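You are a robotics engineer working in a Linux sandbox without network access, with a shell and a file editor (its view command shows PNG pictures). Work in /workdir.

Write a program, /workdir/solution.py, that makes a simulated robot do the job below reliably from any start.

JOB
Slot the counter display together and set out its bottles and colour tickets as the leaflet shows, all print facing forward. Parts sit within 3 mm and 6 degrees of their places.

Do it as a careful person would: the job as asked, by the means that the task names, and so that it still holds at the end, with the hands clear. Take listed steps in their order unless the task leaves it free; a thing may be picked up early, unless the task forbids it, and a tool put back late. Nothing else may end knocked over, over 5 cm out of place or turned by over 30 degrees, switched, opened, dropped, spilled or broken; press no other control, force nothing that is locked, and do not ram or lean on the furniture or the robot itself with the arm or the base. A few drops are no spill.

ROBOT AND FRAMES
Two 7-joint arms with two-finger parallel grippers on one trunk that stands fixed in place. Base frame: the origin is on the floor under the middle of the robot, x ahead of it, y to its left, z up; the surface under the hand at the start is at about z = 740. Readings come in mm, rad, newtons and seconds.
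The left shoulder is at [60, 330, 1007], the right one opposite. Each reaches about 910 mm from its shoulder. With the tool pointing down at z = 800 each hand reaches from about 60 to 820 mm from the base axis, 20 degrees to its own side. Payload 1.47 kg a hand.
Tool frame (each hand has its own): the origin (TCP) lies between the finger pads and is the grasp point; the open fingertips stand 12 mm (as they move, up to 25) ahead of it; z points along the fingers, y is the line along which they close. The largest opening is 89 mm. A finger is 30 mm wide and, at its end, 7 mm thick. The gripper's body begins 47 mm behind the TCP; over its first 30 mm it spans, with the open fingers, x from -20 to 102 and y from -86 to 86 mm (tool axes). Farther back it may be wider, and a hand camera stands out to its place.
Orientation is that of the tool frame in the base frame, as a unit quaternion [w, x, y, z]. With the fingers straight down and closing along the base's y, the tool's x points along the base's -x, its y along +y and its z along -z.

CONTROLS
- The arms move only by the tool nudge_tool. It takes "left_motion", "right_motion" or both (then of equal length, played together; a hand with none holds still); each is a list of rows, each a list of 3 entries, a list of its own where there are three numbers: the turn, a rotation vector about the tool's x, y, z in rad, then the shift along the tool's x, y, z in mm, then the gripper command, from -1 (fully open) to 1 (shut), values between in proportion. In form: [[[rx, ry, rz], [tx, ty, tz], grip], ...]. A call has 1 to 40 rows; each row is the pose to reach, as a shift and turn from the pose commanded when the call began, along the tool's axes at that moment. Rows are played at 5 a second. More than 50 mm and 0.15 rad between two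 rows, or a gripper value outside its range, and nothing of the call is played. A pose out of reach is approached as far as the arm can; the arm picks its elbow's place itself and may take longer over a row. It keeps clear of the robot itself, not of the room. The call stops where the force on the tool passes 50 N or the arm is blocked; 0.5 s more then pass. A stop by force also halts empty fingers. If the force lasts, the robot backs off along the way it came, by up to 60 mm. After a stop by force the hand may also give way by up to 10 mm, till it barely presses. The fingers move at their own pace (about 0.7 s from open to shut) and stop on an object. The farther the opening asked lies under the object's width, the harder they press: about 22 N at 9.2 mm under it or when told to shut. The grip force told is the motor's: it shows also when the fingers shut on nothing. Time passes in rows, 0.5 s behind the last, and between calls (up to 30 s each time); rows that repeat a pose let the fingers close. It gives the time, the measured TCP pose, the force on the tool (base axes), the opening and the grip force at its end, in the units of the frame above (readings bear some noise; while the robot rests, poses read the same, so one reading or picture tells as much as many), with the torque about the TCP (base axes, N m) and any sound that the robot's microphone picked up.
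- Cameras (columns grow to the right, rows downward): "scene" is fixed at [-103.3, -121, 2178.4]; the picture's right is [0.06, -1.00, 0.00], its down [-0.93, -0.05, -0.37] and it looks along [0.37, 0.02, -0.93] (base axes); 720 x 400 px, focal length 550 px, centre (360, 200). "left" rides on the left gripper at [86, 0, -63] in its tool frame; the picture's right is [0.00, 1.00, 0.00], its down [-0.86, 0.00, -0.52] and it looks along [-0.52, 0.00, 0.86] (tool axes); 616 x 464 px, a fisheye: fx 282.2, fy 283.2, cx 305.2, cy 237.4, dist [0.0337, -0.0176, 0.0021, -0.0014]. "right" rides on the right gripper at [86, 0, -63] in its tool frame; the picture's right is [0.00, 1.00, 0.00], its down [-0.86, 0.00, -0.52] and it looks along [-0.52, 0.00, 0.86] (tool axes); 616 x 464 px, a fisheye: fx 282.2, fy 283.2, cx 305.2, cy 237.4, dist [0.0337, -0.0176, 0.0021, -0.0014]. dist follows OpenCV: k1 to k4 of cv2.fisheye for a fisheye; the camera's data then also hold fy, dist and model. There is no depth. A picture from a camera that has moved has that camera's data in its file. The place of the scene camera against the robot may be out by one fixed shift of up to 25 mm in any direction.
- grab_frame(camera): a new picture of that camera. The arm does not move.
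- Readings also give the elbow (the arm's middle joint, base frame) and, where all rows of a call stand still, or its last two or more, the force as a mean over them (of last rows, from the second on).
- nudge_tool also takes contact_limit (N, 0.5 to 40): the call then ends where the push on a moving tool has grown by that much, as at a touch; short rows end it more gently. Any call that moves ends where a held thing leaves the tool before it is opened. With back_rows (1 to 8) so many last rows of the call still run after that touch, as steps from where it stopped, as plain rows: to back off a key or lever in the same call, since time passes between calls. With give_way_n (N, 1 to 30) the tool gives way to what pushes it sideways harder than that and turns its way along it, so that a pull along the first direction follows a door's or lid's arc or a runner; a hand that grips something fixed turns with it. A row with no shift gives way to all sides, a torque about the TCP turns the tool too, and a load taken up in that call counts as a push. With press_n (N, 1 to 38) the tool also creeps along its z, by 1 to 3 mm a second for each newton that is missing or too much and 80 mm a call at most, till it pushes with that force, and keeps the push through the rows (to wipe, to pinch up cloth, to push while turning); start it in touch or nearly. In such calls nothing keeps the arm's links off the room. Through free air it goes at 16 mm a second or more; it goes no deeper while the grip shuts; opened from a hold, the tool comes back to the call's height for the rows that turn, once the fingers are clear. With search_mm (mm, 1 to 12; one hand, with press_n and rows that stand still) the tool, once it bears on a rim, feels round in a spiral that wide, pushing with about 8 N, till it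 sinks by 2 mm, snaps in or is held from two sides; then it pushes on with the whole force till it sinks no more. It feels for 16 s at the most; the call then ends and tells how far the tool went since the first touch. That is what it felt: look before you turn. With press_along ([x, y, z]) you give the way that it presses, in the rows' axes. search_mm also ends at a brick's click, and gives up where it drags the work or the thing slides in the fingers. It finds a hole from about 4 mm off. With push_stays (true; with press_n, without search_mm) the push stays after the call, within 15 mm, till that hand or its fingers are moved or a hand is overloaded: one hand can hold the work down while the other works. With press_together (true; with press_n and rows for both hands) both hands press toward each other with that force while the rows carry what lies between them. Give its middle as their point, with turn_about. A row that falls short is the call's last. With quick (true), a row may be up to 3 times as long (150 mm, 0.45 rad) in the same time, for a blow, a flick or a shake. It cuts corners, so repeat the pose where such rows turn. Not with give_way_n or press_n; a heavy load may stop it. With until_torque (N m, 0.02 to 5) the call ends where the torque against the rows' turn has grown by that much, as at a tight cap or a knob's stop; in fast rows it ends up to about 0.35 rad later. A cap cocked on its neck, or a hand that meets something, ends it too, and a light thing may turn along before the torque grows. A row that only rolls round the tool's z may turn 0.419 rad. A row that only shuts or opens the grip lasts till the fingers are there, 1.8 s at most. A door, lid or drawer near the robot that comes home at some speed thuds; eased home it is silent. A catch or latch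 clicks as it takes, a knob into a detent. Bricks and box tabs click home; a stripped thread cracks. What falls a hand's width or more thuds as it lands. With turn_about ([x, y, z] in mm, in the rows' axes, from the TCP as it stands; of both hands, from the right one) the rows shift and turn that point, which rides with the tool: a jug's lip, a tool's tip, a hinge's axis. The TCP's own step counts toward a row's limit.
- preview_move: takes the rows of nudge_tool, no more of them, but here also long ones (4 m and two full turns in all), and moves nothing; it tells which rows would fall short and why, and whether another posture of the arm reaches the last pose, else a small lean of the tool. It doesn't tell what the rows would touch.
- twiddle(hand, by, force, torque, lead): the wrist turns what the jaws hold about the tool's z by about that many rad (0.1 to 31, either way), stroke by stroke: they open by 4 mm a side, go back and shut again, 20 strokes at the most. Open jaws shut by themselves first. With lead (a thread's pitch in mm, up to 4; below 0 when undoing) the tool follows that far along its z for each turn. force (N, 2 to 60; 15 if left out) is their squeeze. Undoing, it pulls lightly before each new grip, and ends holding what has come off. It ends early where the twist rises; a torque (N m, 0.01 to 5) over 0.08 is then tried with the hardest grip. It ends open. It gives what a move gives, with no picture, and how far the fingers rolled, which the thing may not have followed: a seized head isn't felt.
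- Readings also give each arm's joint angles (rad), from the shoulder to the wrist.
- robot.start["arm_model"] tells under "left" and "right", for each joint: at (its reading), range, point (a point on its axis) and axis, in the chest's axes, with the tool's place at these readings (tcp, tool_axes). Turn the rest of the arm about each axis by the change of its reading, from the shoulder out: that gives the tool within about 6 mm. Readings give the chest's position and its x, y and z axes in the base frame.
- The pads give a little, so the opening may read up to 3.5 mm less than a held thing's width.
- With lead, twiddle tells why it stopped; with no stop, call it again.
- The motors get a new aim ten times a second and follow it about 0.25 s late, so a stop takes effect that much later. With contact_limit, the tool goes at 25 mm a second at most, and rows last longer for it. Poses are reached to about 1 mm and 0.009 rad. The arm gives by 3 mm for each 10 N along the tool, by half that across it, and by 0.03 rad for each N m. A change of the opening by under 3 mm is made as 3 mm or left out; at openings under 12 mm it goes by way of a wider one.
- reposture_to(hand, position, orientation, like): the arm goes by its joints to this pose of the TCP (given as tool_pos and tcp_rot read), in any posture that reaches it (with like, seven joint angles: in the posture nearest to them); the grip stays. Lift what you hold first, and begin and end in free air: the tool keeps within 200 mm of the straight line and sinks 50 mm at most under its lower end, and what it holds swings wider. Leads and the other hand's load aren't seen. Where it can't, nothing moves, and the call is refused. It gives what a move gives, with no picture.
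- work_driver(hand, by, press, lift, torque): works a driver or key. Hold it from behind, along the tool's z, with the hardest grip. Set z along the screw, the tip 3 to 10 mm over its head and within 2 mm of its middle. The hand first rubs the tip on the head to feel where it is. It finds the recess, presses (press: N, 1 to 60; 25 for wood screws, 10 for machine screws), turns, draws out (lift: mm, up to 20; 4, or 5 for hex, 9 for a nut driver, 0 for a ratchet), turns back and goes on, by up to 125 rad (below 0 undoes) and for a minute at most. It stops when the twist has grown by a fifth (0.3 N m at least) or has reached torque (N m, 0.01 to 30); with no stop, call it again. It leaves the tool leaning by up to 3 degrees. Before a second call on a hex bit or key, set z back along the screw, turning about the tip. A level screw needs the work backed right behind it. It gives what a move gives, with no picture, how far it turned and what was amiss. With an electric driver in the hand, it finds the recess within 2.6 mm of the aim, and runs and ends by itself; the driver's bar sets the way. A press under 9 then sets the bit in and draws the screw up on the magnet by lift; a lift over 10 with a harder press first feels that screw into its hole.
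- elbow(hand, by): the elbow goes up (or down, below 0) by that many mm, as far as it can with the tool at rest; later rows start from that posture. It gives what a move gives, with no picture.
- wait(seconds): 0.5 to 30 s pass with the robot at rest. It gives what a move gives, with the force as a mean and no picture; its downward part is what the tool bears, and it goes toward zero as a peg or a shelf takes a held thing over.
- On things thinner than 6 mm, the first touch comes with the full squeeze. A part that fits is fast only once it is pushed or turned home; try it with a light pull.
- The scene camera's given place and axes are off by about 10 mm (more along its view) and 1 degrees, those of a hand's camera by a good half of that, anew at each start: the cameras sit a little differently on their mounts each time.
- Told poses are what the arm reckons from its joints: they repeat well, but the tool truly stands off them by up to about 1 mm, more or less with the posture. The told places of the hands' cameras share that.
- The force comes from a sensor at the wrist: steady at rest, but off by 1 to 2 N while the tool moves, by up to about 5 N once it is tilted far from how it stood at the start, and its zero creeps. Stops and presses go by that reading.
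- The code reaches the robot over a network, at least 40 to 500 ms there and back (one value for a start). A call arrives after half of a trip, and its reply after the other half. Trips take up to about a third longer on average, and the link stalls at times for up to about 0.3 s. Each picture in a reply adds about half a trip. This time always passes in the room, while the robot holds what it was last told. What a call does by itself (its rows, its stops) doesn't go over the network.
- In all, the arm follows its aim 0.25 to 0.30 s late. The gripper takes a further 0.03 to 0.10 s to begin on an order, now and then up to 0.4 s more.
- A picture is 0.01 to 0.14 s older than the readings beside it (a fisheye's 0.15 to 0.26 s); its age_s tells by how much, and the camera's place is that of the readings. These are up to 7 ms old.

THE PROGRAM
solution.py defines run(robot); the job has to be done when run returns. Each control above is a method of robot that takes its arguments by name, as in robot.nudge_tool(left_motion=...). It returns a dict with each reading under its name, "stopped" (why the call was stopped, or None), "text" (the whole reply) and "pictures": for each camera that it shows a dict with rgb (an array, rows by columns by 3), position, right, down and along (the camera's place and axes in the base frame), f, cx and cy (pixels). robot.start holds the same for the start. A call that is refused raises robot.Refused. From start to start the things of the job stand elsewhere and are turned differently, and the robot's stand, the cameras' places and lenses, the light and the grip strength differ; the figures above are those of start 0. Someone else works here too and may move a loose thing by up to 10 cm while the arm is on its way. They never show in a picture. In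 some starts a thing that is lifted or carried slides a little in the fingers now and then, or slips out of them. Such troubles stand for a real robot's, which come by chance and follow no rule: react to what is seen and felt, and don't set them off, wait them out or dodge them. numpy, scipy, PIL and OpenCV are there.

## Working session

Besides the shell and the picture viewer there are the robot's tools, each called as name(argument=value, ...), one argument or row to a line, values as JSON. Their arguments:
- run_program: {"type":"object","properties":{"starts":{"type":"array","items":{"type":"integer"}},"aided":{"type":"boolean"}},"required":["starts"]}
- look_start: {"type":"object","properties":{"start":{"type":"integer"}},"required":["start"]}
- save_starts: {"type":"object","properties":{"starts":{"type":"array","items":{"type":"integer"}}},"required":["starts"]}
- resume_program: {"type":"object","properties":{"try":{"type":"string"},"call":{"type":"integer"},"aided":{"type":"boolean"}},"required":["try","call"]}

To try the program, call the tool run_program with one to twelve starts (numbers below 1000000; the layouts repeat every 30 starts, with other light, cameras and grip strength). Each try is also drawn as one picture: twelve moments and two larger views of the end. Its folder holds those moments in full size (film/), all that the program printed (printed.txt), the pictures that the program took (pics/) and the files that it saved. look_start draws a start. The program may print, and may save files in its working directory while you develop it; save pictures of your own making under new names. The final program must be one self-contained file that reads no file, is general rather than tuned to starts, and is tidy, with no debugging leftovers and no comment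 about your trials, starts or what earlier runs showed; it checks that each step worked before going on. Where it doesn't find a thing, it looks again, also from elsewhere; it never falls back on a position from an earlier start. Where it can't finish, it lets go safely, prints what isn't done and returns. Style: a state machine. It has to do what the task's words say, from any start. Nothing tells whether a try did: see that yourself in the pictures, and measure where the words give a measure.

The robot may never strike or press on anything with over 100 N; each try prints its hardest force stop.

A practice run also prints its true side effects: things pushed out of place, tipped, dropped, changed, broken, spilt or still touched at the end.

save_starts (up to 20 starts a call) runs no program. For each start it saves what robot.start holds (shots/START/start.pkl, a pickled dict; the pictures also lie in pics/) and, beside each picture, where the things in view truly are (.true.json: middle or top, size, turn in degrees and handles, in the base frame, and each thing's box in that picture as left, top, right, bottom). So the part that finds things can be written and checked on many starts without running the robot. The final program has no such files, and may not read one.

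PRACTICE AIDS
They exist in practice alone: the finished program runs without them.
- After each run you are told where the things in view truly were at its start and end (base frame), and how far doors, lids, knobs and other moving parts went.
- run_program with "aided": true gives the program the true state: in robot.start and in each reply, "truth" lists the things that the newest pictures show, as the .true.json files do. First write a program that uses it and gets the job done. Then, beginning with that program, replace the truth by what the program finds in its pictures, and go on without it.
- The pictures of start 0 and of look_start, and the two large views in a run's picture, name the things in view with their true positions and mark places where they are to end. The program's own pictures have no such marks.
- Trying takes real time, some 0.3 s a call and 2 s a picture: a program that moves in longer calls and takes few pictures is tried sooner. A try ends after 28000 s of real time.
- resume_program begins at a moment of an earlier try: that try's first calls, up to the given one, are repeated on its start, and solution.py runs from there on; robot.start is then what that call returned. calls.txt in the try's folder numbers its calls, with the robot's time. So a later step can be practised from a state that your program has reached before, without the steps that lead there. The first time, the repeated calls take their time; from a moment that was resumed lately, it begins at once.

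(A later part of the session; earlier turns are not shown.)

```bash
cd /workdir; sed -n 36,100p src/c_arm.py; cat src/d_plan.py
```

```text
def line(start, end, step, spin=None):
    """Evenly spaced poses after start up to end; spin is the turn about the vertical on the way."""
    spin = wrapped(heading(end) - heading(start)) if spin is None else spin
    first, last = ((turn('z', -heading(pose)) @ pose)[:3, :3] for pose in (start, end))
    tilt, way = Rotation.from_matrix(first.T @ last).as_rotvec(), end[:3, 3] - start[:3, 3]
    count = int(max(np.linalg.norm(way) / step, (abs(np.radians(spin)) + np.linalg.norm(tilt)) / .11)) + 1
    return [frame(start[:3, 3] + way * s) @ turn('z', heading(start) + spin * s) @ frame(axes=first) @ screw(np.r_[0, 0, 0, tilt * s])
            for s in np.arange(1, count + 1) / count]


class Link:
    """The robot's controls, with the newest readings kept."""

    def __init__(self, robot):
        self.robot, self.reading = robot, robot.start

    def call(self, control, **arguments):
        try:
            reply = getattr(self.robot, control)(**arguments)
        except self.robot.Refused as refusal:
            raise Trouble(f'{control} was refused: {refusal}')
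        if 'left_tool_pos' in reply:
            self.reading = reply
        DEV.call(control, arguments, reply)  #DEV
        return reply


class Arm:
    """One arm: its readings, what it can reach, the room it takes up, and its moves."""

    def __init__(self, link, name):
        self.link, self.name, self.side = link, name, 1 if name == 'left' else -1
        self.model = {key: np.array(value) for key, value in link.robot.start['arm_model'][name].items()}
        self.chest = frame(link.reading['chest position'])
        self.shoulder = carried(self.chest, self.model['point'][0])
        self.camera = Camera(link.robot.start['pictures'][name])
        self.rest = frame(self.shoulder + [265, 0, 110]) @ attitude(180)
        self.asked_opening, self.asked_axes = 89., self.pose[:3, :3]
        self.load, self.grip, self.width, self.sag, self.snags = None, None, 0., 0., []

    def read(self, key):
        return self.link.reading[f'{self.name}_{key}']

    @property
    def pose(self):
        w, x, y, z = self.read('tcp_rot')
        return frame(self.read('tool_pos'), Rotation.from_quat([x, y, z, w]).as_matrix())

    @property
    def aim(self):
        """Where the tool is, turned as it was last asked to be."""
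        return frame(self.read('tool_pos'), self.asked_axes)

    @property
    def angles(self):
        return np.array(self.read('joint angles'))

    def joints(self, pose):
        """The arm with its elbow on top: the tool's root, the wrist, the elbow, and the forearm's two axes."""
        tool = pose[..., :3, 2]
        cuff = pose[..., :3, 3] - 247 * tool
        forearm = unit(cuff - self.shoulder) + [0, 0, .3]
        for _ in range(5):
            wrist = cuff - 76 * square_to(tool, forearm)


# ---------------------------------------------------------------- places and grasps

MOST_TRIES = 9


class Place:
    """Where a thing goes: its seat in the base's frame, and the things that take it there.

    stages are the heights over the seat at which it has to find its way into something, each with
    the direction in which it can miss: 'x', 'y' or 'xy'. entry is the point of each side panel that
    it meets first. step is its turn in the job; a place without one only serves for the time being.
    """

    def __init__(self, thing, seat, stages, takers=(), entry=None, step=0):
        self.thing, self.seat, self.stages, self.takers, self.entry = thing, seat, stages, takers, entry
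        self.step, self.final, self.depth = step, step > 0, stages[0][0] if stages else 0
        self.tries, self.put_off, self.revived = 0 if step else 1, 0, False

    def revive(self):
        """Allows a few more tries."""
        self.tries, self.put_off = min(self.tries, MOST_TRIES - 3), min(self.put_off, 2)
        self.thing.given_up, self.revived = False, True

    def goal(self, base):
        """The seat as the takers stand now."""
        nominal = base.pose @ self.seat
        if self.entry:
            left, right = (carried(inverse(nominal) @ panel.pose, self.entry) for panel in self.takers)
            middle = (left + right) / 2
            yaw = np.degrees(np.arctan2(right[0] - left[0], left[1] - right[1]))
            return nominal @ shift(middle[0], middle[1], middle[2] - self.depth) @ turn('z', yaw)
        if self.takers and self.takers[0].kind == 'tier':
            pockets = carried(self.takers[0].pose, [(0, y, 12 - POCKET_DEPTH) for y in COLUMNS])
            nominal[:3, 3] = pockets[np.linalg.norm(pockets - nominal[:3, 3], axis=1).argmin()]
        return nominal

    def misfit(self, base):
        """How far the thing is from its seat, in mm and in degrees."""
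        off = inverse(base.pose @ self.seat) @ self.thing.pose
        period = 360 / len(spins(self.thing))
        twist = abs((heading(off) + period / 2) % period - period / 2) if period > 90 else 0
        axis = np.array([(0, 0, 0), (0, 0, self.thing.shape.height / 2)])
        return np.linalg.norm(carried(off, axis) - axis, axis=1).min(), max(twist, np.degrees(np.arccos(min(1, off[2, 2]))))

    def is_filled(self, base):
        distance, angle = self.misfit(base)
        return distance < 2.8 and angle < 5.5


class Grasp:
    """A way to hold a thing: the arm, the tool's pose on the thing, and the poses at both ends.

    spin is the thing's turn about its upright at the goal, or None if the grasp only serves to hand it over.
    An odd grasp is none of those by which the thing is usually carried.
    """

    def __init__(self, arm, cost, grip, width, opening, odd, tilt=0, spin=None):
        self.arm, self.cost, self.grip, self.width, self.opening = arm, cost, grip, width, opening
        self.odd, self.tilt, self.spin = odd, tilt, spin

    def taking(self, thing):
        return thing.pose @ self.grip @ turn('x', self.tilt)

    def way(self, thing):
        """The direction from which the hand comes to take the thing."""
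        return -self.taking(thing)[:3, 2] if thing.astray else UP

    def hand(self, opening, *distances):
        """The hand's boxes on the thing, drawn back by each of the distances."""
        return joined(*[placed(backed(self.grip, distance), hand_boxes(opening)) for distance in distances])

    def stand_off(self, thing, other):
        """How far the hand has to draw back to be well clear of the thing and of the other grasp's hand."""
        both = joined(thing.shape.boxes, other.hand(other.width, 0))
        return next((far for far in range(40, 150, 10) if clearance(self.hand(self.opening, far), both) >= 22), 150)

    def giving(self, goal):
        return goal @ turn('z', self.spin) @ self.grip


def pinch(point, yaw, lean, width):
    """The tool's pose with the pads on the vertical through point, their lowest corner level with it."""
    pose = attitude(yaw, lean)
    along = -np.clip(lean, -45, 45) / 5
    corner = min((pose[:3, :3] @ [x - along, 0, 0])[2] for x in (-15, 15))
    return frame(np.array(point, float) - [0, 0, corner]) @ pose @ shift(-along, 0, -tip_length(width))


def hold_cost(thing, grip, width):
    """How badly the pads hold a plate: little of it between them, or its weight far to one side."""
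    pads = np.array([(x, 0, tip_length(width) - z) for x in around(12, 6) for z in np.arange(3, 38, 6)])
    touching = carried(grip, pads)
    touching = touching[inside(touching, thing.shape.boxes)]
    if len(touching) < 9 or clearance(placed(grip, hand_boxes(width)[8:]), thing.shape.boxes) < 4:
        return np.inf
    lever = np.linalg.norm((touching.mean(0) - thing.shape.middle)[:2])
    return (len(pads) / len(touching) - 1) + (lever / 40) ** 2


def grips(thing):
    """Yields (cost, tool's pose on the thing, width there, opening to come and go with)."""
    height, leans = thing.shape.height, (0, 10, -10, 20, -20, 30, -30, 40, 50, 60, 72, 85)
    if thing.kind in ('panel', 'strip'):
        if thing.kind == 'panel':
            width, yaws, points = 6, (0, 180), [(x, 0, z) for x in (-2, 10, 22) for z in (46, 58)]
        else:
            bites = {32: (26, 22, 14), 44: (32, 25, 14), 160: (40, 55, 28)}[round(height)]
            width, yaws, points = 4, (90, 270), [(0, y, height - bite) for y in around(75, 15) for bite in bites]
        for point, yaw, lean in itertools.product(points, yaws, leans):
            grip = pinch(point, yaw, lean, width)
            yield hold_cost(thing, grip, width) + (lean / 30) ** 2, grip, width, width + (22 if height > 150 else 14)
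    elif thing.kind == 'tier':
        inner = np.sqrt(POCKET_RADIUS[thing.colour] ** 2 - 15 ** 2)
        for side, y, yaw in itertools.product((-1, 1), COLUMNS, (90, 270)):
            yield (y / 50) ** 2, pinch((side * (25 + inner) / 2, y, 12.8 - POCKET_DEPTH), yaw, 0, 25 - inner), 25 - inner, 33 - inner
    elif thing.kind == 'ticket':
        for x, (yaw, lean) in itertools.product((-3, -8), ((0, -8), (0, -14), (0, -22), (180, 30), (180, 40))):
            yield (lean / 25) ** 2 + (x / 8) ** 2, pinch((x, 0, TICKET_DEPTH + 3), yaw, lean, 34), 34, 42
    else:
        for yaw, lean in itertools.product(range(0, 360, 15), (0, 12, -12, 22, -22, 32, 42, 52)):
            grip = pinch((0, 0, height - CAP_HEIGHT), yaw, lean, 2 * CAP_RADIUS)
            yield ((lean - 12) / 30) ** 2, grip, 2 * CAP_RADIUS, 2 * CAP_RADIUS + 16


def body_grips(bottle):
    """Grips on a bottle's body, like those of grips(); the best come from the side that is on top."""
    up, width = np.degrees(np.arctan2(bottle.pose[2, 1], bottle.pose[2, 0])), bottle.diameter
    for share, aside, (yaw, sign), lean in itertools.product(
            (.3, .55, .65), range(0, 360, 60), ((0, 1), (180, -1)), (45, 55, 65, 73, 80, 88, 110, 135)):
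        past = (11 - 15 * abs(np.cos(np.radians(lean)))) / np.sin(np.radians(lean))
        grip = shift(0, 0, share * bottle.shape.height) @ attitude(up + aside + yaw, sign * lean) @ shift(0, 0, past - tip_length(width))
        yield (min(lean, 90) / 60) ** 2 + 1 - share + bool(aside), grip, width, width + 18


@functools.cache
def side_grips(shape):
    """Grips from all sides, by the faces or from edge to edge, like those of grips()."""
    found, pads = [], np.array([(x, 0, tip_length(18) - z) for x in around(17.5, 2.5) for z in np.arange(-2.25, 38, 1.5)])
    proper = (abs(pads[:, 0]) < 14) & (pads[:, 2] < tip_length(18))
    for side in shift(0, 0, shape.height / 2) @ SIDES:
        boxes = placed(inverse(side), shape.boxes)
        low, high = boxes[:, 0] - extents(boxes), boxes[:, 0] + extents(boxes)
        depths = {max(high[:, 2].max() - bite, low[:, 2].min() + .6) for bite in (12, 28, 45)}
        for x, z, lean in itertools.product(np.linspace(low[:, 0].min(), high[:, 0].max(), 11), depths, (0, 20, -20, 40, -40)):
            points = carried(pinch((x, 0, z), 0, lean, 18), pads)
            over = ((points[:, None] >= low) & (points[:, None] <= high))[..., ::2].all(2)
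            near, far = low[over.any(0), 1].min(initial=999), high[over.any(0), 1].max(initial=-999)
            patch = points[proper & (over & (low[:, 1] < near + .5)).any(1) & (over & (high[:, 1] > far - .5)).any(1), ::2]
            if len(patch) >= 5 and far - near < 72:
                grip, width = side @ pinch((x, (near + far) / 2, z), 0, lean, far - near), far - near
                if clearance(placed(grip, joined(hand_boxes(width + 16), hand_boxes(width + 1)[8:])), shape.boxes) > 3:
                    lever = np.linalg.norm(patch.mean(0) - carried(inverse(side), shape.middle)[::2])
                    strain = shape.weight * lever / np.linalg.norm(patch - patch.mean(0), axis=1).mean()
                    found.append((25 / len(patch) + (strain / 9) ** 2 + (lean / 35) ** 2, grip, width, width + 16))
    return found


def spins(thing):
    """Turns about its own upright that leave a thing looking the same."""
    return {'bottle': range(0, 360, 15), 'tier': (0, 180)}.get(thing.kind, (0,))


def perch(arm, pose, height, obstacles, opening, gap, way=UP):
    """A pose about height over another, a little to the front if need be, with room all round; or None."""
    for back, more in ((0, 0), (18, 0), (0, 25), (18, 25), (0, 60), (0, 110)):
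        there = arm.eased(shift(-back, 0, 0) @ raised(pose, height + more, way))
        if arm.strain(there) < np.inf and arm.gap(there, obstacles, opening) >= gap:
            return there
    return None


class Planner:
    """Finds the least awkward grasps that are in reach and have room, both at a thing and at its goal."""

    def __init__(self, arms, place, goal, obstacles):
        self.arms, self.thing, self.goal, self.depth, self.obstacles = arms, place.thing, goal, place.depth, obstacles
        thing, self.known = self.thing, {}
        self.grips = [(*grip, False) for grip in grips(thing) if grip[0] < np.inf]
        if thing.astray or thing.lies():
            self.grips += [(*grip, True) for grip in (body_grips(thing) if thing.kind == 'bottle' else side_grips(thing.shape))]
        self.costs, self.poses, _, _, odd = map(np.array, zip(*self.grips))
        self.no_start = np.where(~odd & (thing.kind == 'bottle' and thing.lies()), np.inf, 0)
        self.no_end = np.where(odd & (place.final or thing.kind not in ('bottle', 'ticket')), np.inf, 0)

    def grasp(self, arm, index, cost, tilt=0, spin=None):
        return Grasp(arm, self.costs[index] + cost, *self.grips[index][1:], tilt, spin)

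    def reach(self, arm, poses, lift):
        measure = arm.effort if self.thing.astray else arm.strain
        return np.maximum(measure(poses), measure(raised(poses, lift))) + (np.maximum(0, -arm.side * poses[:, 1, 3]) / 130) ** 2

    def take_costs(self, arm):
        """How awkward each grip is at the thing, and the tilt that makes it least so."""
        tilts = np.array({'strip': (0, 2, -2, 4, -4), 'tier': (0, 3, -3, 6, -6, 10, -10)}.get(self.thing.kind, (0,)))
        tilts = tilts[:1] if self.thing.astray else tilts
        costs = np.array([self.reach(arm, self.thing.pose @ self.poses @ turn('x', tilt), 14) + abs(tilt) for tilt in tilts]) / 2
        return costs.min(0) + self.no_start, tilts[costs.argmin(0)]

    def give_costs(self, arm, spin):
        return self.reach(arm, self.goal @ turn('z', spin) @ self.poses, self.depth + 18) + self.no_end

    def tightness(self, arm, pose, opening, way=UP):
        """How little room a hand has on its way to a pose; where it feels its way, it may touch at the end."""
        key = arm, pose.round(1).tobytes(), opening, way is UP
            around_it = joined(self.obstacles, *[grown(other.boxes(other.rest), 30) for other in self.arms if other is not arm])
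            gaps = [clearance(arm.boxes(raised(pose, height, way), opening), around_it) for height in (0, 16, 34) + (6,) * (way is not UP)]
            possible = min(gaps) >= (-2.5 if way is UP else -1) and arm.strain(arm.eased(raised(pose, 50, way))) < np.inf
            self.known[key] = (max(0, 7 - min(gaps[way is not UP:])) / 2) ** 2 if possible else np.inf

    def room_to_take(self, grasp):
        return self.tightness(grasp.arm, grasp.taking(self.thing), grasp.opening, grasp.way(self.thing))

    def room_to_give(self, grasp):
        return self.tightness(grasp.arm, grasp.giving(self.goal), grasp.width + 5)

    def direct(self, count):
        """The best grasps that bring the thing to its goal with one hand."""
        options, best = [], []
        for arm in self.arms:
            takes, tilts = self.take_costs(arm)
            for spin in spins(self.thing):
                costs = takes + self.give_costs(arm, spin)
                options += [self.grasp(arm, k, costs[k], tilts[k], spin) for k in np.nonzero(costs < np.inf)[0]]
        for grasp in options:
            grasp.cost += abs(wrapped(heading(grasp.giving(self.goal)) - heading(grasp.taking(self.thing)))) / 150
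        for grasp in sorted(options, key=lambda grasp: grasp.cost):
            if len(best) >= count and grasp.cost >= best[count - 1].cost:
                break
            grasp.cost += self.room_to_give(grasp)
            grasp.cost += self.room_to_take(grasp) if grasp.cost < np.inf else 0
            if grasp.cost < np.inf:
                best = sorted(best + [grasp], key=lambda grasp: grasp.cost)
        return best[:count]

    def offers(self):
        """For each arm, easy poses in which to hold a thing out, and how awkward they are; low ones count as better."""
        chance, offers = np.random.default_rng(0), {}
        for arm in self.arms:
            poses = np.tile(np.eye(4), (20000, 1, 1))
            poses[:, :3, :3] = Rotation.from_quat(chance.normal(size=(20000, 4))).as_matrix()
            poses[:, :3, 3] = chance.uniform((340, -140, 860), (640, 140, 1100), (20000, 3))
            poses[0] = arm.pose
            costs = np.maximum(arm.effort(poses), arm.effort(backed(poses, 55))) + (poses[:, 2, 3] - 860) / 100
            costs[0] -= 2
            offers[arm] = poses[costs < 7], costs[costs < 7]
        return offers

    def meeting(self, giver, taker, bound=np.inf):
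        """How awkward it is to pass the thing from one grasp to another, and the thing's best pose for it."""
        gap = clearance(giver.hand(giver.width, 0), taker.hand(taker.opening, 0, 25))
        gap = min(gap, clearance(giver.hand(giver.width + 10, 0, 25), taker.hand(taker.width, 0))) if gap > 2 else gap
        if gap <= 2:
            return np.inf, None
        poses, costs = self.offers[giver.arm]
        poses = poses @ inverse(giver.grip)
        costs = costs + taker.arm.effort(poses @ taker.grip) + (max(0, 14 - gap) / 5) ** 2
        best = costs.argsort()[:min(8, (costs < bound).sum())]
        ways = [(grasp, grasp.stand_off(self.thing, other)) for grasp, other in ((giver, taker), (taker, giver)) if len(best)]
        for k in best:
            if all(grasp.arm.effort(backed(poses[k] @ grasp.grip, far)) < 9 for grasp, far in ways):
                one, two = ([grasp.arm.boxes(backed(poses[k] @ grasp.grip, back), grasp.opening) for back in (0, far)] for grasp, far in ways)
                if (clearance(joined(*one, *two, placed(poses[k], self.thing.shape.boxes)), self.obstacles) > 24
                        and min(clearance(one[0][-4:], two[0]), clearance(one[0], two[0][-4:])) > 25):
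                    return costs[k], poses[k]
        return np.inf, None

    def relays(self, count, held=None):
        """The best chains of grasps that bring the thing to its goal from hand to hand, by a random search."""
        chance, best, draws = np.random.default_rng(0), [], 2000

        def drawn(arm, costs, turns=(None,)):
            odds = np.exp(-(self.costs + costs) / 2.5).ravel()
            picks = chance.choice(len(odds), draws, p=odds / odds.sum()) if odds.any() else ()
            grasps = {k: self.grasp(arm, k % len(self.costs), costs.flat[k], 0, turns[k // len(self.costs)]) for k in set(picks)}
            return [grasps[k] for k in picks]

        for length, arms in itertools.product((2, 3), (self.arms, self.arms[::-1])):
            if held and held.arm is not arms[0] or length == 3 and best and best[0][0] < 18:
                continue
            last, turns = arms[1 - length % 2], spins(self.thing)
            firsts = [held] * draws if held else drawn(arms[0], self.take_costs(arms[0])[0])
            middles = [drawn(arms[1], 0 * self.costs)] * (length - 2)
            lasts = drawn(last, np.array([self.give_costs(last, spin) for spin in turns]), turns)
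            for chain in dict.fromkeys(zip(firsts, *middles, lasts)):
                cost, bound = sum(grasp.cost for grasp in chain) + 3 * (length - 2), best[count - 1][0] if len(best) >= count else 50
                cost += self.room_to_take(chain[0]) if cost < bound and not held else 0
                cost += self.room_to_give(chain[-1]) if cost < bound else 0
                for giver, taker in zip(chain, chain[1:]):
                    cost += self.meeting(giver, taker, bound - cost)[0] if cost < bound else 0
                if cost < bound:
                    best = sorted(best + [(cost, chain)], key=lambda result: result[0])
        DEV.relays(best[:count])  #DEV
        return [chain for _, chain in best[:count]]


def viewpoints(arm, focus, azimuth, slope, distance, roll=None):
    """Tool poses whose camera sees the focus, best first: looking along azimuth, slope degrees down."""
    wish = carried(turn('z', azimuth) @ turn('y', slope), (1, 0, 0))
    roll, leeway, options = (arm.posture(arm.pose)[3], 150, []) if roll is None else (roll, 12, [])
    for yaw, lean in itertools.product(range(0, 360, 15), (-48, -36, -24, -12, 0, 15, 30, 45, 60)):
        pose = attitude(yaw, lean)
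        for aside, dip in itertools.product((0, -22, 22), (-15, 3)):
            ray = carried(pose @ turn('y', dip) @ turn('x', aside), (0, 0, 1))
            off = np.degrees(np.arccos(min(1, ray @ wish)))
            for scale in (1, 1.25, 1.55, 1.95) if off < 42 else ():
                there = frame(focus - ray * distance * scale - pose[:3, :3] @ CAMERA_PLACE) @ pose
                options.append(((off / 14) ** 2 + (aside / 30) ** 2 + .4 * (dip > 0) + 4 * (scale - 1), there))
    costs, poses = map(np.array, zip(*options))
    costs += 2.5 * arm.strain(poses) + abs(arm.posture(poses)[3] - roll) / leeway
    return poses[costs.argsort()[:np.isfinite(costs).sum()]]
```

```bash
cd /workdir; sed -n 1,400p src/e_job.py
```

```text
# ---------------------------------------------------------------- the job

# How far off a thing may be before it is fitted: shifts and turns in its own frame.
FIXED = np.array([.01, .01, .01, 1e-5, 1e-5, 1e-5])
FIRM = np.array([.8, .8, .8, .01, .01, .01])
LOOSE = np.array([4, 4, 4, .04, .04, .04])
RESTING = {'panel': (4, 1.5, .7, .04, .004, .01), 'strip': (1, 4, .7, .003, .04, .006),
           'tier': (5, 5, 1, .01, .005, .04), 'bottle': (5, 5, 1, .006, .006, .001),
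           'ticket': (.6, 4, .6, .01, .06, .03), 'lying': (1, 5, 5, .1, .02, .001)}
SEATED = {'panel': (.5, .4, .4, .025, .002, .005), 'tier': (.6, 1.5, .6, .003, .01, .004)}
HOLDER_STAGES = {'panel': [(10, 'y')], 'strip': [(10, 'x')], 'ticket': [(10, 'x')]}
SLIDING = np.array([3, .5, 4, .006, .05, .005])
MOST_TROUBLES, SEAT_PLAY, PLAIN, SURE = 60, 3.3, .68, .78


def probes(ways):
    """Offsets (x, y) to try when a thing does not go in."""
    steps = [(0, 0)]
    for size in (1, 2, 3.2) if ways == 'x' else (.7, 1.4, 2.1):
        steps += [(s * size, 0) for s in (1, -1) if 'x' in ways] + [(0, s * size) for s in (1, -1) if 'y' in ways]
        steps += [(s * size * .8, t * size * .8) for s in (1, -1) for t in (1, -1) if ways == 'xy' and size < 1]
    return np.array(steps)


class Job:
    """The state machine: each state is a method that returns the next state."""

    def __init__(self, robot):
        self.link = Link(robot)
        self.left, self.right = self.arms = Arm(self.link, 'left'), Arm(self.link, 'right')
        self.base, self.room = Thing('base', 'base', base_shape(), 'white'), None
        self.things, self.places = [], []
        self.wanted, self.place, self.grasp, self.origin, self.target = None, None, None, None, None
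        self.troubles, self.reviews, self.idle_torque = 0, 0, 0.
        panels = [self.add(1, Thing(f'{name} side panel', 'panel', panel_shape(), 'teal'), (PANEL_X, y, -12), [(12, 'xy')])
                  for name, y in (('left', SIDE), ('right', -SIDE))]
        for step, name, height, colour, x, top, notch, line_of_print in (
                (2, 'middle rail', 32, 'green', -20.5, 46, 30, None), (2, 'rear rail', 32, 'green', 39.5, 82, 66, None),
                (2, 'front sign', 44, 'pink', -70, 46, 30, (30, 80, 4.5)), (3, 'header sign', 160, 'pink', 66.5, 142, 111.8, (141, 80, 7))):
            self.add(step, Thing(name, 'strip', strip_shape(height, colour), colour, lettering=line_of_print), (PANEL_X + x, 0, notch - 28),
                     [(top - notch + 16, 'y'), (top - notch, 'x')], panels, (x, 0, top))
        self.sign, self.header = self.things[-2:]
        tiers = {colour: self.add(step, Thing(f'{colour} tier', 'tier', tier_shape(colour), colour), (PANEL_X + x, 0, top - 12),
                                  [(18, 'xy')], panels, (x, 0, top + 18))
                 for step, colour, x, top in ((4, 'cream', -37.5, 46), (5, 'gold', 22.5, 82))}
        for step, size, radius, height, tier, x, top in ((6, 'tall', 18.5, 127, 'gold', 22.5, 82), (7, 'small', 16, 104, 'cream', -37.5, 46)):
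            for colour, y in zip(ORDER, COLUMNS):
                self.add(step, Thing(f'{size} {colour} bottle', 'bottle', bottle_shape(radius, height, colour), colour, 2 * radius),
                         (PANEL_X + x, y, top - POCKET_DEPTH), [(POCKET_DEPTH, 'xy')], [tiers[tier]])
        for colour, y in zip(ORDER, COLUMNS):
            self.add(8, Thing(f'{colour} ticket', 'ticket', ticket_shape(colour), colour, lettering=(22, 11, 3)),
                     (TICKET_X, y, -TICKET_DEPTH), [(TICKET_DEPTH, 'x')])

    def add(self, step, thing, seat, *more):
        self.things.append(thing)
        self.places.append(Place(thing, shift(*seat), *more, step=step))
        return thing

    def run(self, state):
        while state:
            DEV.state(self, state)  #DEV
            try:
                state = state()
            except Trouble as trouble:
                DEV.note('TROUBLE', trouble)  #DEV
                self.troubles += 1
                state = self.recover if self.troubles < MOST_TROUBLES else self.stop

    # ---- the room

    def other(self, arm):
        return self.right if arm is self.left else self.left

    def place_of(self, thing):
        return self.places[self.things.index(thing)]

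    def missing(self):
        """What has to be looked for; pale things come last, since glare makes others look like them."""
        things = [thing for thing in self.things if thing.pose is None and not thing.given_up]
        return sorted(things, key=lambda thing: thing.colour in ('white', 'cream'))

    def solids(self, *but):
        """The things of the kit that are known, and their holders."""
        things = [thing.boxes() for thing in [self.base, *self.things] if thing.pose is not None and thing not in but]
        return joined(*things, placed(self.room, HOLDERS))

    def obstacles(self, *but):
        """What a hand must keep clear of; where a missing thing may be counts as filled."""
        if self.room is None:
            return blocks((150, 1200, -900, 900, 700, 1010), (-900, 1200, -900, -520, 0, 1600))
        room, missing = [MAT, TABLE, WALL, LEAFLET, CLOTH], self.missing()
        if any(thing.kind in ('bottle', 'panel') or thing.last_pose is not None for thing in missing):
            room.append(blocks((-247, 450, -678, 680, TABLE_Z, 125)))
        if self.header in missing:
            room.append(blocks((-40, 130, 140, 440, TABLE_Z, 145)))
        return joined(self.solids(*but, *[arm.load for arm in self.arms]), placed(self.room, joined(*room)))

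    def body(self, arm):
        return joined(arm.boxes(), *([arm.load.boxes()] if arm.load else []))

    def surroundings(self, arm, margin=20):
        return joined(self.obstacles(), grown(self.body(self.other(arm)), margin))

    def planner(self, place):
        return Planner(self.arms, place, place.goal(self.base), self.obstacles(place.thing))

    def make_room(self, arm, poses):
        """Sends the other hand home if it is near one of the poses. Returns whether it is out of their way."""
        def gap():
            return min(clearance(arm.boxes(pose), self.other(arm).boxes(), 70) for pose in poses)

        if gap() < 70:
            self.go_home(self.other(arm))
        return gap() > 15

    def travel(self, arm, goal, opening=None):
        """Takes a hand to a pose, sending the other one home if it is in the way. Returns whether there was a way."""
        if arm.gap(goal, self.other(arm).boxes(), opening) > 20 and arm.go(goal, self.surroundings(arm), opening):
            return True
        self.go_home(self.other(arm))
        return arm.gap(goal, self.other(arm).boxes(), opening) > 12 and arm.go(goal, self.surroundings(arm, 10), opening)

    def go_home(self, arm):
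        """Takes an empty hand to its rest if there is a way, if need be after the other hand."""
        def went(arm):
            return not arm.load and (apart(arm.pose, arm.rest)[0] < 10 or arm.go(arm.rest, self.surroundings(arm, 5)))

        return went(arm) or not arm.load and went(self.other(arm)) and went(arm)

    # ---- looking

    def snap(self, *arms):
        self.link.call('wait', seconds=.5)
        robot = joined(*[arm.boxes() for arm in self.arms])
        views = [View(self.link.call('grab_frame', camera=arm.name)['pictures'][arm.name], arm.camera, robot) for arm in arms]
        DEV.views(views)  #DEV
        return views

    def look(self, arm, focus, azimuth, slope, distance, roll=None, screens=joined()):
        """A picture of the focus from about the wished direction, in a list that is empty if there is no way there."""
        obstacles, screens, tried = self.surroundings(arm), joined(screens, self.other(arm).boxes()[12:]), 0
        for pose in viewpoints(arm, focus, azimuth, slope, distance, roll)[:600]:
            if not hidden(carried(pose, CAMERA_PLACE), np.array([focus]), screens)[0] and arm.gap(pose, obstacles) >= 22:
                if arm.go(pose, obstacles):
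                    return self.snap(arm)
                tried += 1
                if tried > 5:
                    break
        return []

    def tour(self, arm, sights):
        """Pictures of points of the work place, each given with its direction and distance."""
        self.go_home(self.other(arm))
        return [view for point, *how in sights for view in self.look(arm, carried(self.room, point), *how)]

    def look_round(self, point, distance):
        """Pictures of a point from above and from several sides, by the hands that are near enough."""
        arms = sorted(self.arms, key=lambda arm: np.linalg.norm(arm.shoulder - point))
        arms, local = arms[:1 + (np.linalg.norm(arms[1].shoulder - point) < 900)], carried(inverse(self.room), point)
        sights = [[(0, 82), (45, 50), (-45, 50)], [(0, 55), (-50, 45)]]
        return [view for arm, ways in list(zip(arms, sights))[::-1]
                for view in self.tour(arm, [(local, arm.bearing(point) + arm.side * aside, slope, distance) for aside, slope in ways])]

    def floored(self, points):
        """Points of the work place, each put on whatever is there to lie on."""
        points = points * [1, 1, 0] + [0, 0, TABLE_Z]
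        for boxes, height in ((MAT, MAT_Z), (self.base.shape.boxes, 0)):
            points[inside(points * [1, 1, 0] + boxes[0, 0] * [0, 0, 1], grown(boxes, 12)), 2] = height
        return points

    def below(self, point):
        """The point of the table under a point."""
        return carried(self.room, carried(inverse(self.room), point) * [1, 1, 0] + TABLE_Z * UP)

    def ground(self, xs, ys):
        """Points of a grid over the work place, but not behind the leaflet."""
        points = self.floored(lattice(np.eye(4), xs, ys)[:, :3, 3])
        return points[(points[:, 0] < 200) | (points[:, 1] > -140)]

    def grounded(self, thing):
        """The thing's pose, set on the ground if it is nearly there."""
        middle = carried(inverse(self.room), thing.middle())
        above = middle[2] - self.floored(middle[None])[0, 2] - (thing.diameter / 2 if thing.lies() else thing.shape.middle[2])
        return raised(thing.pose, -above * (abs(above) < 10))

    def scattered(self, thing, views, step, attitudes):
        """Poses all over the table in which the thing would show its colour."""
        points = self.ground(np.arange(-245, 300, step), np.arange(-670, 560, step))
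        middle = carried(attitudes[0], thing.shape.middle)
        points = points[tinted(views, thing.colour, carried(self.room, points + [0, 0, middle[2]]))]
        poses = np.tile(np.array(attitudes)[:, None], (1, len(points), 1, 1))
        poses[..., :3, 3] += points
        return self.room @ poses.reshape(-1, 4, 4)

    def guesses(self, thing, views, fallen):
        """Yields sets of poses that the thing may have, with their coarseness; fallen adds the lying ones."""
        if thing.kind == 'bottle':
            yield self.scattered(thing, views, 4, [np.eye(4)]), 3.5
            if fallen:
                lying = shift(0, 0, thing.diameter / 2) @ turn('y', 90) @ shift(0, 0, -thing.shape.height / 2)
                yield self.scattered(thing, views, 6, [turn('z', yaw) @ lying for yaw in range(0, 180, 12)]), 5
        elif thing.kind == 'tier':
            yield self.scattered(thing, views, 7, [turn('z', yaw) for yaw in range(-90, 90, 4)]), 6
        else:
            holders, xs, ys, attitudes = {
                'panel': (PANEL_HOLDERS, around(30, 3), [0], [turn('x', lean) for lean in (-4, -2, 0, 2, 4)]),
                'strip': (STRIP_HOLDERS, [0], around(36, 3), [turn('y', lean) for lean in (-5, -3, -1.5, 0, 1.5, 3, 5)]),
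                'ticket': (TICKET_HOLDERS, [0], around(8, 2), [turn('y', lean) for lean in (-6, 0, 6)])}[thing.kind]
            taken = [other.pose[:3, 3] for other in self.things if other.pose is not None and other.kind == thing.kind]
            for holder in (self.room @ holder for holder in holders):
                if not any((abs(carried(inverse(holder), foot)) < (max(xs) + 8, max(ys) + 8, 8)).all() for foot in taken):
                    yield lattice(holder, xs, ys, attitudes), 2
        place = self.place_of(thing)
        if place.tries and all(taker.done for taker in place.takers):
            yield np.array([raised(place.goal(self.base), height) for height in range(0, round(place.depth) + 4, 2)]), 2

    def best_fit(self, thing, views, options, anchors=None):
        """Fits the thing from each option (seed, doubt, pivot), and leaves it at the best.

        The first option is favoured, and so is its attitude. Returns the share of the outline that was found.
        """
        results, start = [], {other: other.pose for other in anchors or {}}
        for seed, doubt, pivot in options:
            for other, pose in {**start, thing: seed}.items():
                other.pose = pose
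            doubts = {**(anchors or {}), thing: np.array(doubt)}
            hits, count = fit(views, doubts, self.solids, pivots={thing: pivot})[thing]
            twist = 90 - abs(90 - apart(thing.pose, options[0][0])[1])
            score = hits - .4 * count - (5 + .03 * count) * bool(results) - (twist / 3) ** 2
            if not results or share_of(hits, count) > results[0][1] + .04:
                results.append((score, share_of(hits, count), {other: other.pose for other in doubts}))
        _, share, poses = max(results, key=lambda result: result[0])
        for other, pose in poses.items():
            other.pose = pose
        return share

    def confirm(self, thing, views):
        """Measures again a thing that should be about where it was. Returns the share of its outline found."""
        if thing.astray:
            return self.best_fit(thing, views, [(thing.pose, 2 * FIRM, thing.pose)])
        doubt = np.array(RESTING['lying' if thing.lies() else thing.kind], float)
        if abs(carried(inverse(self.room), thing.pose[:3, 3])[2] - MAT_Z) > 10 and thing.kind != 'bottle':
            doubt = np.maximum(doubt, FIRM)
        seeds = [thing.pose]
        if thing.kind in ('panel', 'strip'):
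            leans = [thing.pose @ turn('x' if thing.kind == 'panel' else 'y', lean) for lean in around(8, .5)]
            seeds += likeliest(views, thing, np.array(leans), 2, self.solids(thing), 1)
        share = self.best_fit(thing, views, [(seed, doubt, seed) for seed in seeds])
        if thing.kind in ('tier', 'bottle'):
            seeds = [self.grounded(thing)]
            if thing.kind == 'tier' or thing.lies():
                length, middle = np.eye(3)[2 if thing.lies() else 1], frame(thing.middle())
                for spin in (0, 180) if thing.lies() else (0,):
                    slides = [middle @ turn('z', spin) @ inverse(middle) @ seeds[0] @ frame(length * step) for step in around(36, 2)]
                    seeds += likeliest(views, thing, np.array(slides), 2, self.solids(thing), 2)
            share = self.best_fit(thing, views, [(seed, doubt, seed) for seed in seeds])
        return share

    def orient(self, thing, views):
        """Of the poses in which a fallen thing looks much the same, gives it the one that its outline and print agree with."""
        def agreement(pose):
            thing.pose = pose
            hits, count = fit(views, {thing: FIRM}, self.solids, (2.5, 2))[thing]
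            return hits - .4 * count

        quarters = range(0, 360, 90) if thing.kind == 'ticket' else (0,)
        same, flipped = thing.turned(np.eye(4), turn('y', 180))
        thing.pose = flipped if thing.kind not in ('panel', 'ticket') and agreement(flipped) > agreement(same) + 2 else same
        if thing.lettering:
            poses = thing.turned(*[turn('z', face) @ turn('x', quarter) for face in (0, 180) for quarter in quarters])
            plain = [lettering(views, thing, pose, self.solids(thing)) for pose in poses]
            DEV.note('print', thing.name, [value and round(100 * value) for value in plain])  #DEV
            unseen = .05 if thing.kind == 'ticket' else .03
            thing.pose = poses[np.argmax([(unseen if value is None else value) + .005 * (k == 0) for k, value in enumerate(plain)])]

    def twins(self, thing, margin):
        """Boxes round the other things of a thing's colour."""
        return grown(joined(*[other.boxes() for other in self.things
                              if other is not thing and other.pose is not None and other.colour == thing.colour]), margin)

    def supports(self, thing):
        return joined(self.solids(thing), placed(self.room, joined(MAT, TABLE)))

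    def fit_fallen(self, thing, views, poses):
        """Fits a thing of any attitude near the best of the poses, without the edges that may be those of its twins.

        Returns the share of its outline that was found, marked down if it would float.
        """
        results, screens = [(0, 0, None)], joined(self.solids(thing), self.twins(thing, 3.5))
        for thing.pose in homed(views, thing, poses, screens, 4) if len(poses) else ():
            self.orient(thing, views)
            hits, count = fit(views, {thing: LOOSE}, lambda thing: screens)[thing]
            hits *= 1 - .5 * ramp(clearance(thing.boxes(), self.supports(thing)), 5, 15)
            results.append((hits - .4 * count, share_of(hits, count), thing.pose))
        _, share, thing.pose = max(results, key=lambda result: result[0])
        return share

    def locate(self, thing, views, enough, span):
        """Searches the views for a thing whose place is not known; enough is the share of outline needed.

        With a span it may also be lying, and within that of its last place it may have fallen in any way.
        """
        found, others = [(0, None, False)], self.solids(thing)
        for poses, depth in self.guesses(thing, views, span > 0):
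            seeds = likeliest(views, thing, poses, depth, others, 20 if depth > 2 else 1)
            for seed in [seed for seed in seeds if clearance(placed(seed, thing.shape.core), others) > -5][:4]:
                if max(result[0] for result in found) < SURE:
                    thing.pose = seed
                    found.append((self.confirm(thing, views), thing.pose, False))
                    thing.pose = None
            if max(result[0] for result in found) > PLAIN:
                break
        if span and thing.last_pose is not None and max(result[0] for result in found) < SURE:
            barred = joined(grown(others, 3), placed(self.room, joined(LEAFLET, *[CLOTH] * (thing.colour == 'teal'))))
            poses = tumbled(views, thing, self.below(thing.last_place()), span, self.supports(thing), self.twins(thing, 1.5), barred)
            found.append((self.fit_fallen(thing, views, poses) - .06, thing.pose, True))
        share, pose, astray = max(found, key=lambda result: result[0])
        thing.pose, thing.astray = (pose, astray) if share > enough else (None, False)
        if share > enough:
            thing.vouched = thing.last_pose is not None and np.linalg.norm(thing.middle() - thing.last_place()) < 4
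        DEV.found(self, thing, [round(f[0], 2) * (-1) ** f[2] for f in found[1:]]) if span or share > enough else 0  #DEV

    def locate_missing(self, views, enough, span=130):
        """Takes first what is plainly there, so that it cannot be mistaken for the rest."""
        for thing in self.missing():
            self.locate(thing, views, PLAIN if thing.last_pose is None else SURE, 0)
        for thing in self.missing():
            self.locate(thing, views, enough, span)

    def take_stock(self, views, enough, span):
        """Notes what has gone and what is there; a fallen thing counts as found only after a closer look."""
        sought = self.missing()
        DEV.dump(self, 'stock', views, sought)  #DEV
        self.locate_missing(views, enough, span)
        unfound = self.missing()
        self.recheck([thing for thing in self.things if thing not in sought], views)
        if self.missing() != unfound:
            sought += [thing for thing in self.missing() if thing not in sought]
            self.locate_missing(views, enough, span)
        for thing in sought:
            if thing.astray:
                closer = views[-4:] + self.look_round(thing.middle(), 220)
                before = thing.pose  #DEV
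                share = self.fit_fallen(thing, closer, np.array([thing.pose]))
                DEV.fitted(self, 'close', closer, [thing], share, before) if share else 0  #DEV
                thing.vouched = thing.astray = share > .62
                thing.pose = thing.pose if thing.astray else None

    def recheck(self, things, views):
        """Marks as missing the things that the views should show where they were last seen, and do not."""
        for thing in things:
            if thing.pose is not None and not thing.vouched:
                pose = thing.pose
                hits, count = fit(views, {thing: LOOSE / 2}, self.solids, (4, 2.5, 2))[thing]
                thing.pose = pose
                if count > 30 and hits < .25 * count:
                    DEV.note('NOTE gone', thing.name, round(hits), count)  #DEV
                    thing.lose()

    def anchors(self):
        """The base and the things that take the present one, set back into their seats: they tie the views to the display."""
        for taker in self.place.takers:
            seat = self.place_of(taker).goal(self.base)
            off = inverse(seat) @ taker.pose
            taker.pose = seat @ (turn('x', np.degrees(off[2, 1])) if taker.kind == 'panel' else shift(0, off[1, 3], 0))
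        return {self.base: FIXED, **{taker: np.array(SEATED[taker.kind]) for taker in self.place.takers}}

    def read_marks(self, views):
        """Gives each colour the column that the base marks with it."""
        marks = carried(self.base.pose, [[(MARK_X, y + along, 0) for along in around(12, 4)] for y in COLUMNS])
        seen = {colour: np.zeros(len(COLUMNS)) for colour in ORDER}
        for view, colour in itertools.product(views, ORDER):
            match = view.match(colour) * (view.rgb.mean(2) if colour == 'white' else 1)
            seen[colour] += (sample(match, view.project(marks)) * view.shows(view.project(marks))).mean(1)
        order = max(itertools.permutations(ORDER), key=lambda order: sum(seen[colour][k] for k, colour in enumerate(order)) + (order == ORDER))
        DEV.note('marks' if order == ORDER else 'NOTE marks', order, {colour: seen[colour].round(1) for colour in ORDER})  #DEV
        for place in self.places:
            if place.thing.kind in ('bottle', 'ticket'):
                place.seat[1, 3] = COLUMNS[order.index(place.thing.colour)]

    # ---- states: getting ready

    def raise_arms(self):
        for arm in self.arms:
            arm.asked_opening = 30
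            self.link.call('elbow', hand=arm.name, by=300)
            arm.play(line(arm.pose, raised(arm.pose, max(0, arm.rest[2, 3] - arm.pose[2, 3])), 20))
        for arm in self.arms:
            arm.straighten(arm.rest)
        return self.find_base

    def spot_base(self, view, near, span, step):
        """The base's pose by one view alone, within span of a pose; None if it is not plainly seen."""
        poses = lattice(near, around(span, step), around(span, step), [turn('z', .55 * step * k) for k in range(-2, 3)])
        found = [(PLAIN, None)]
        for seed in likeliest([view], self.base, poses, .9 * step, joined(), 3):
            if step > 5:
                seed = self.spot_base(view, seed, 24, 4)
```

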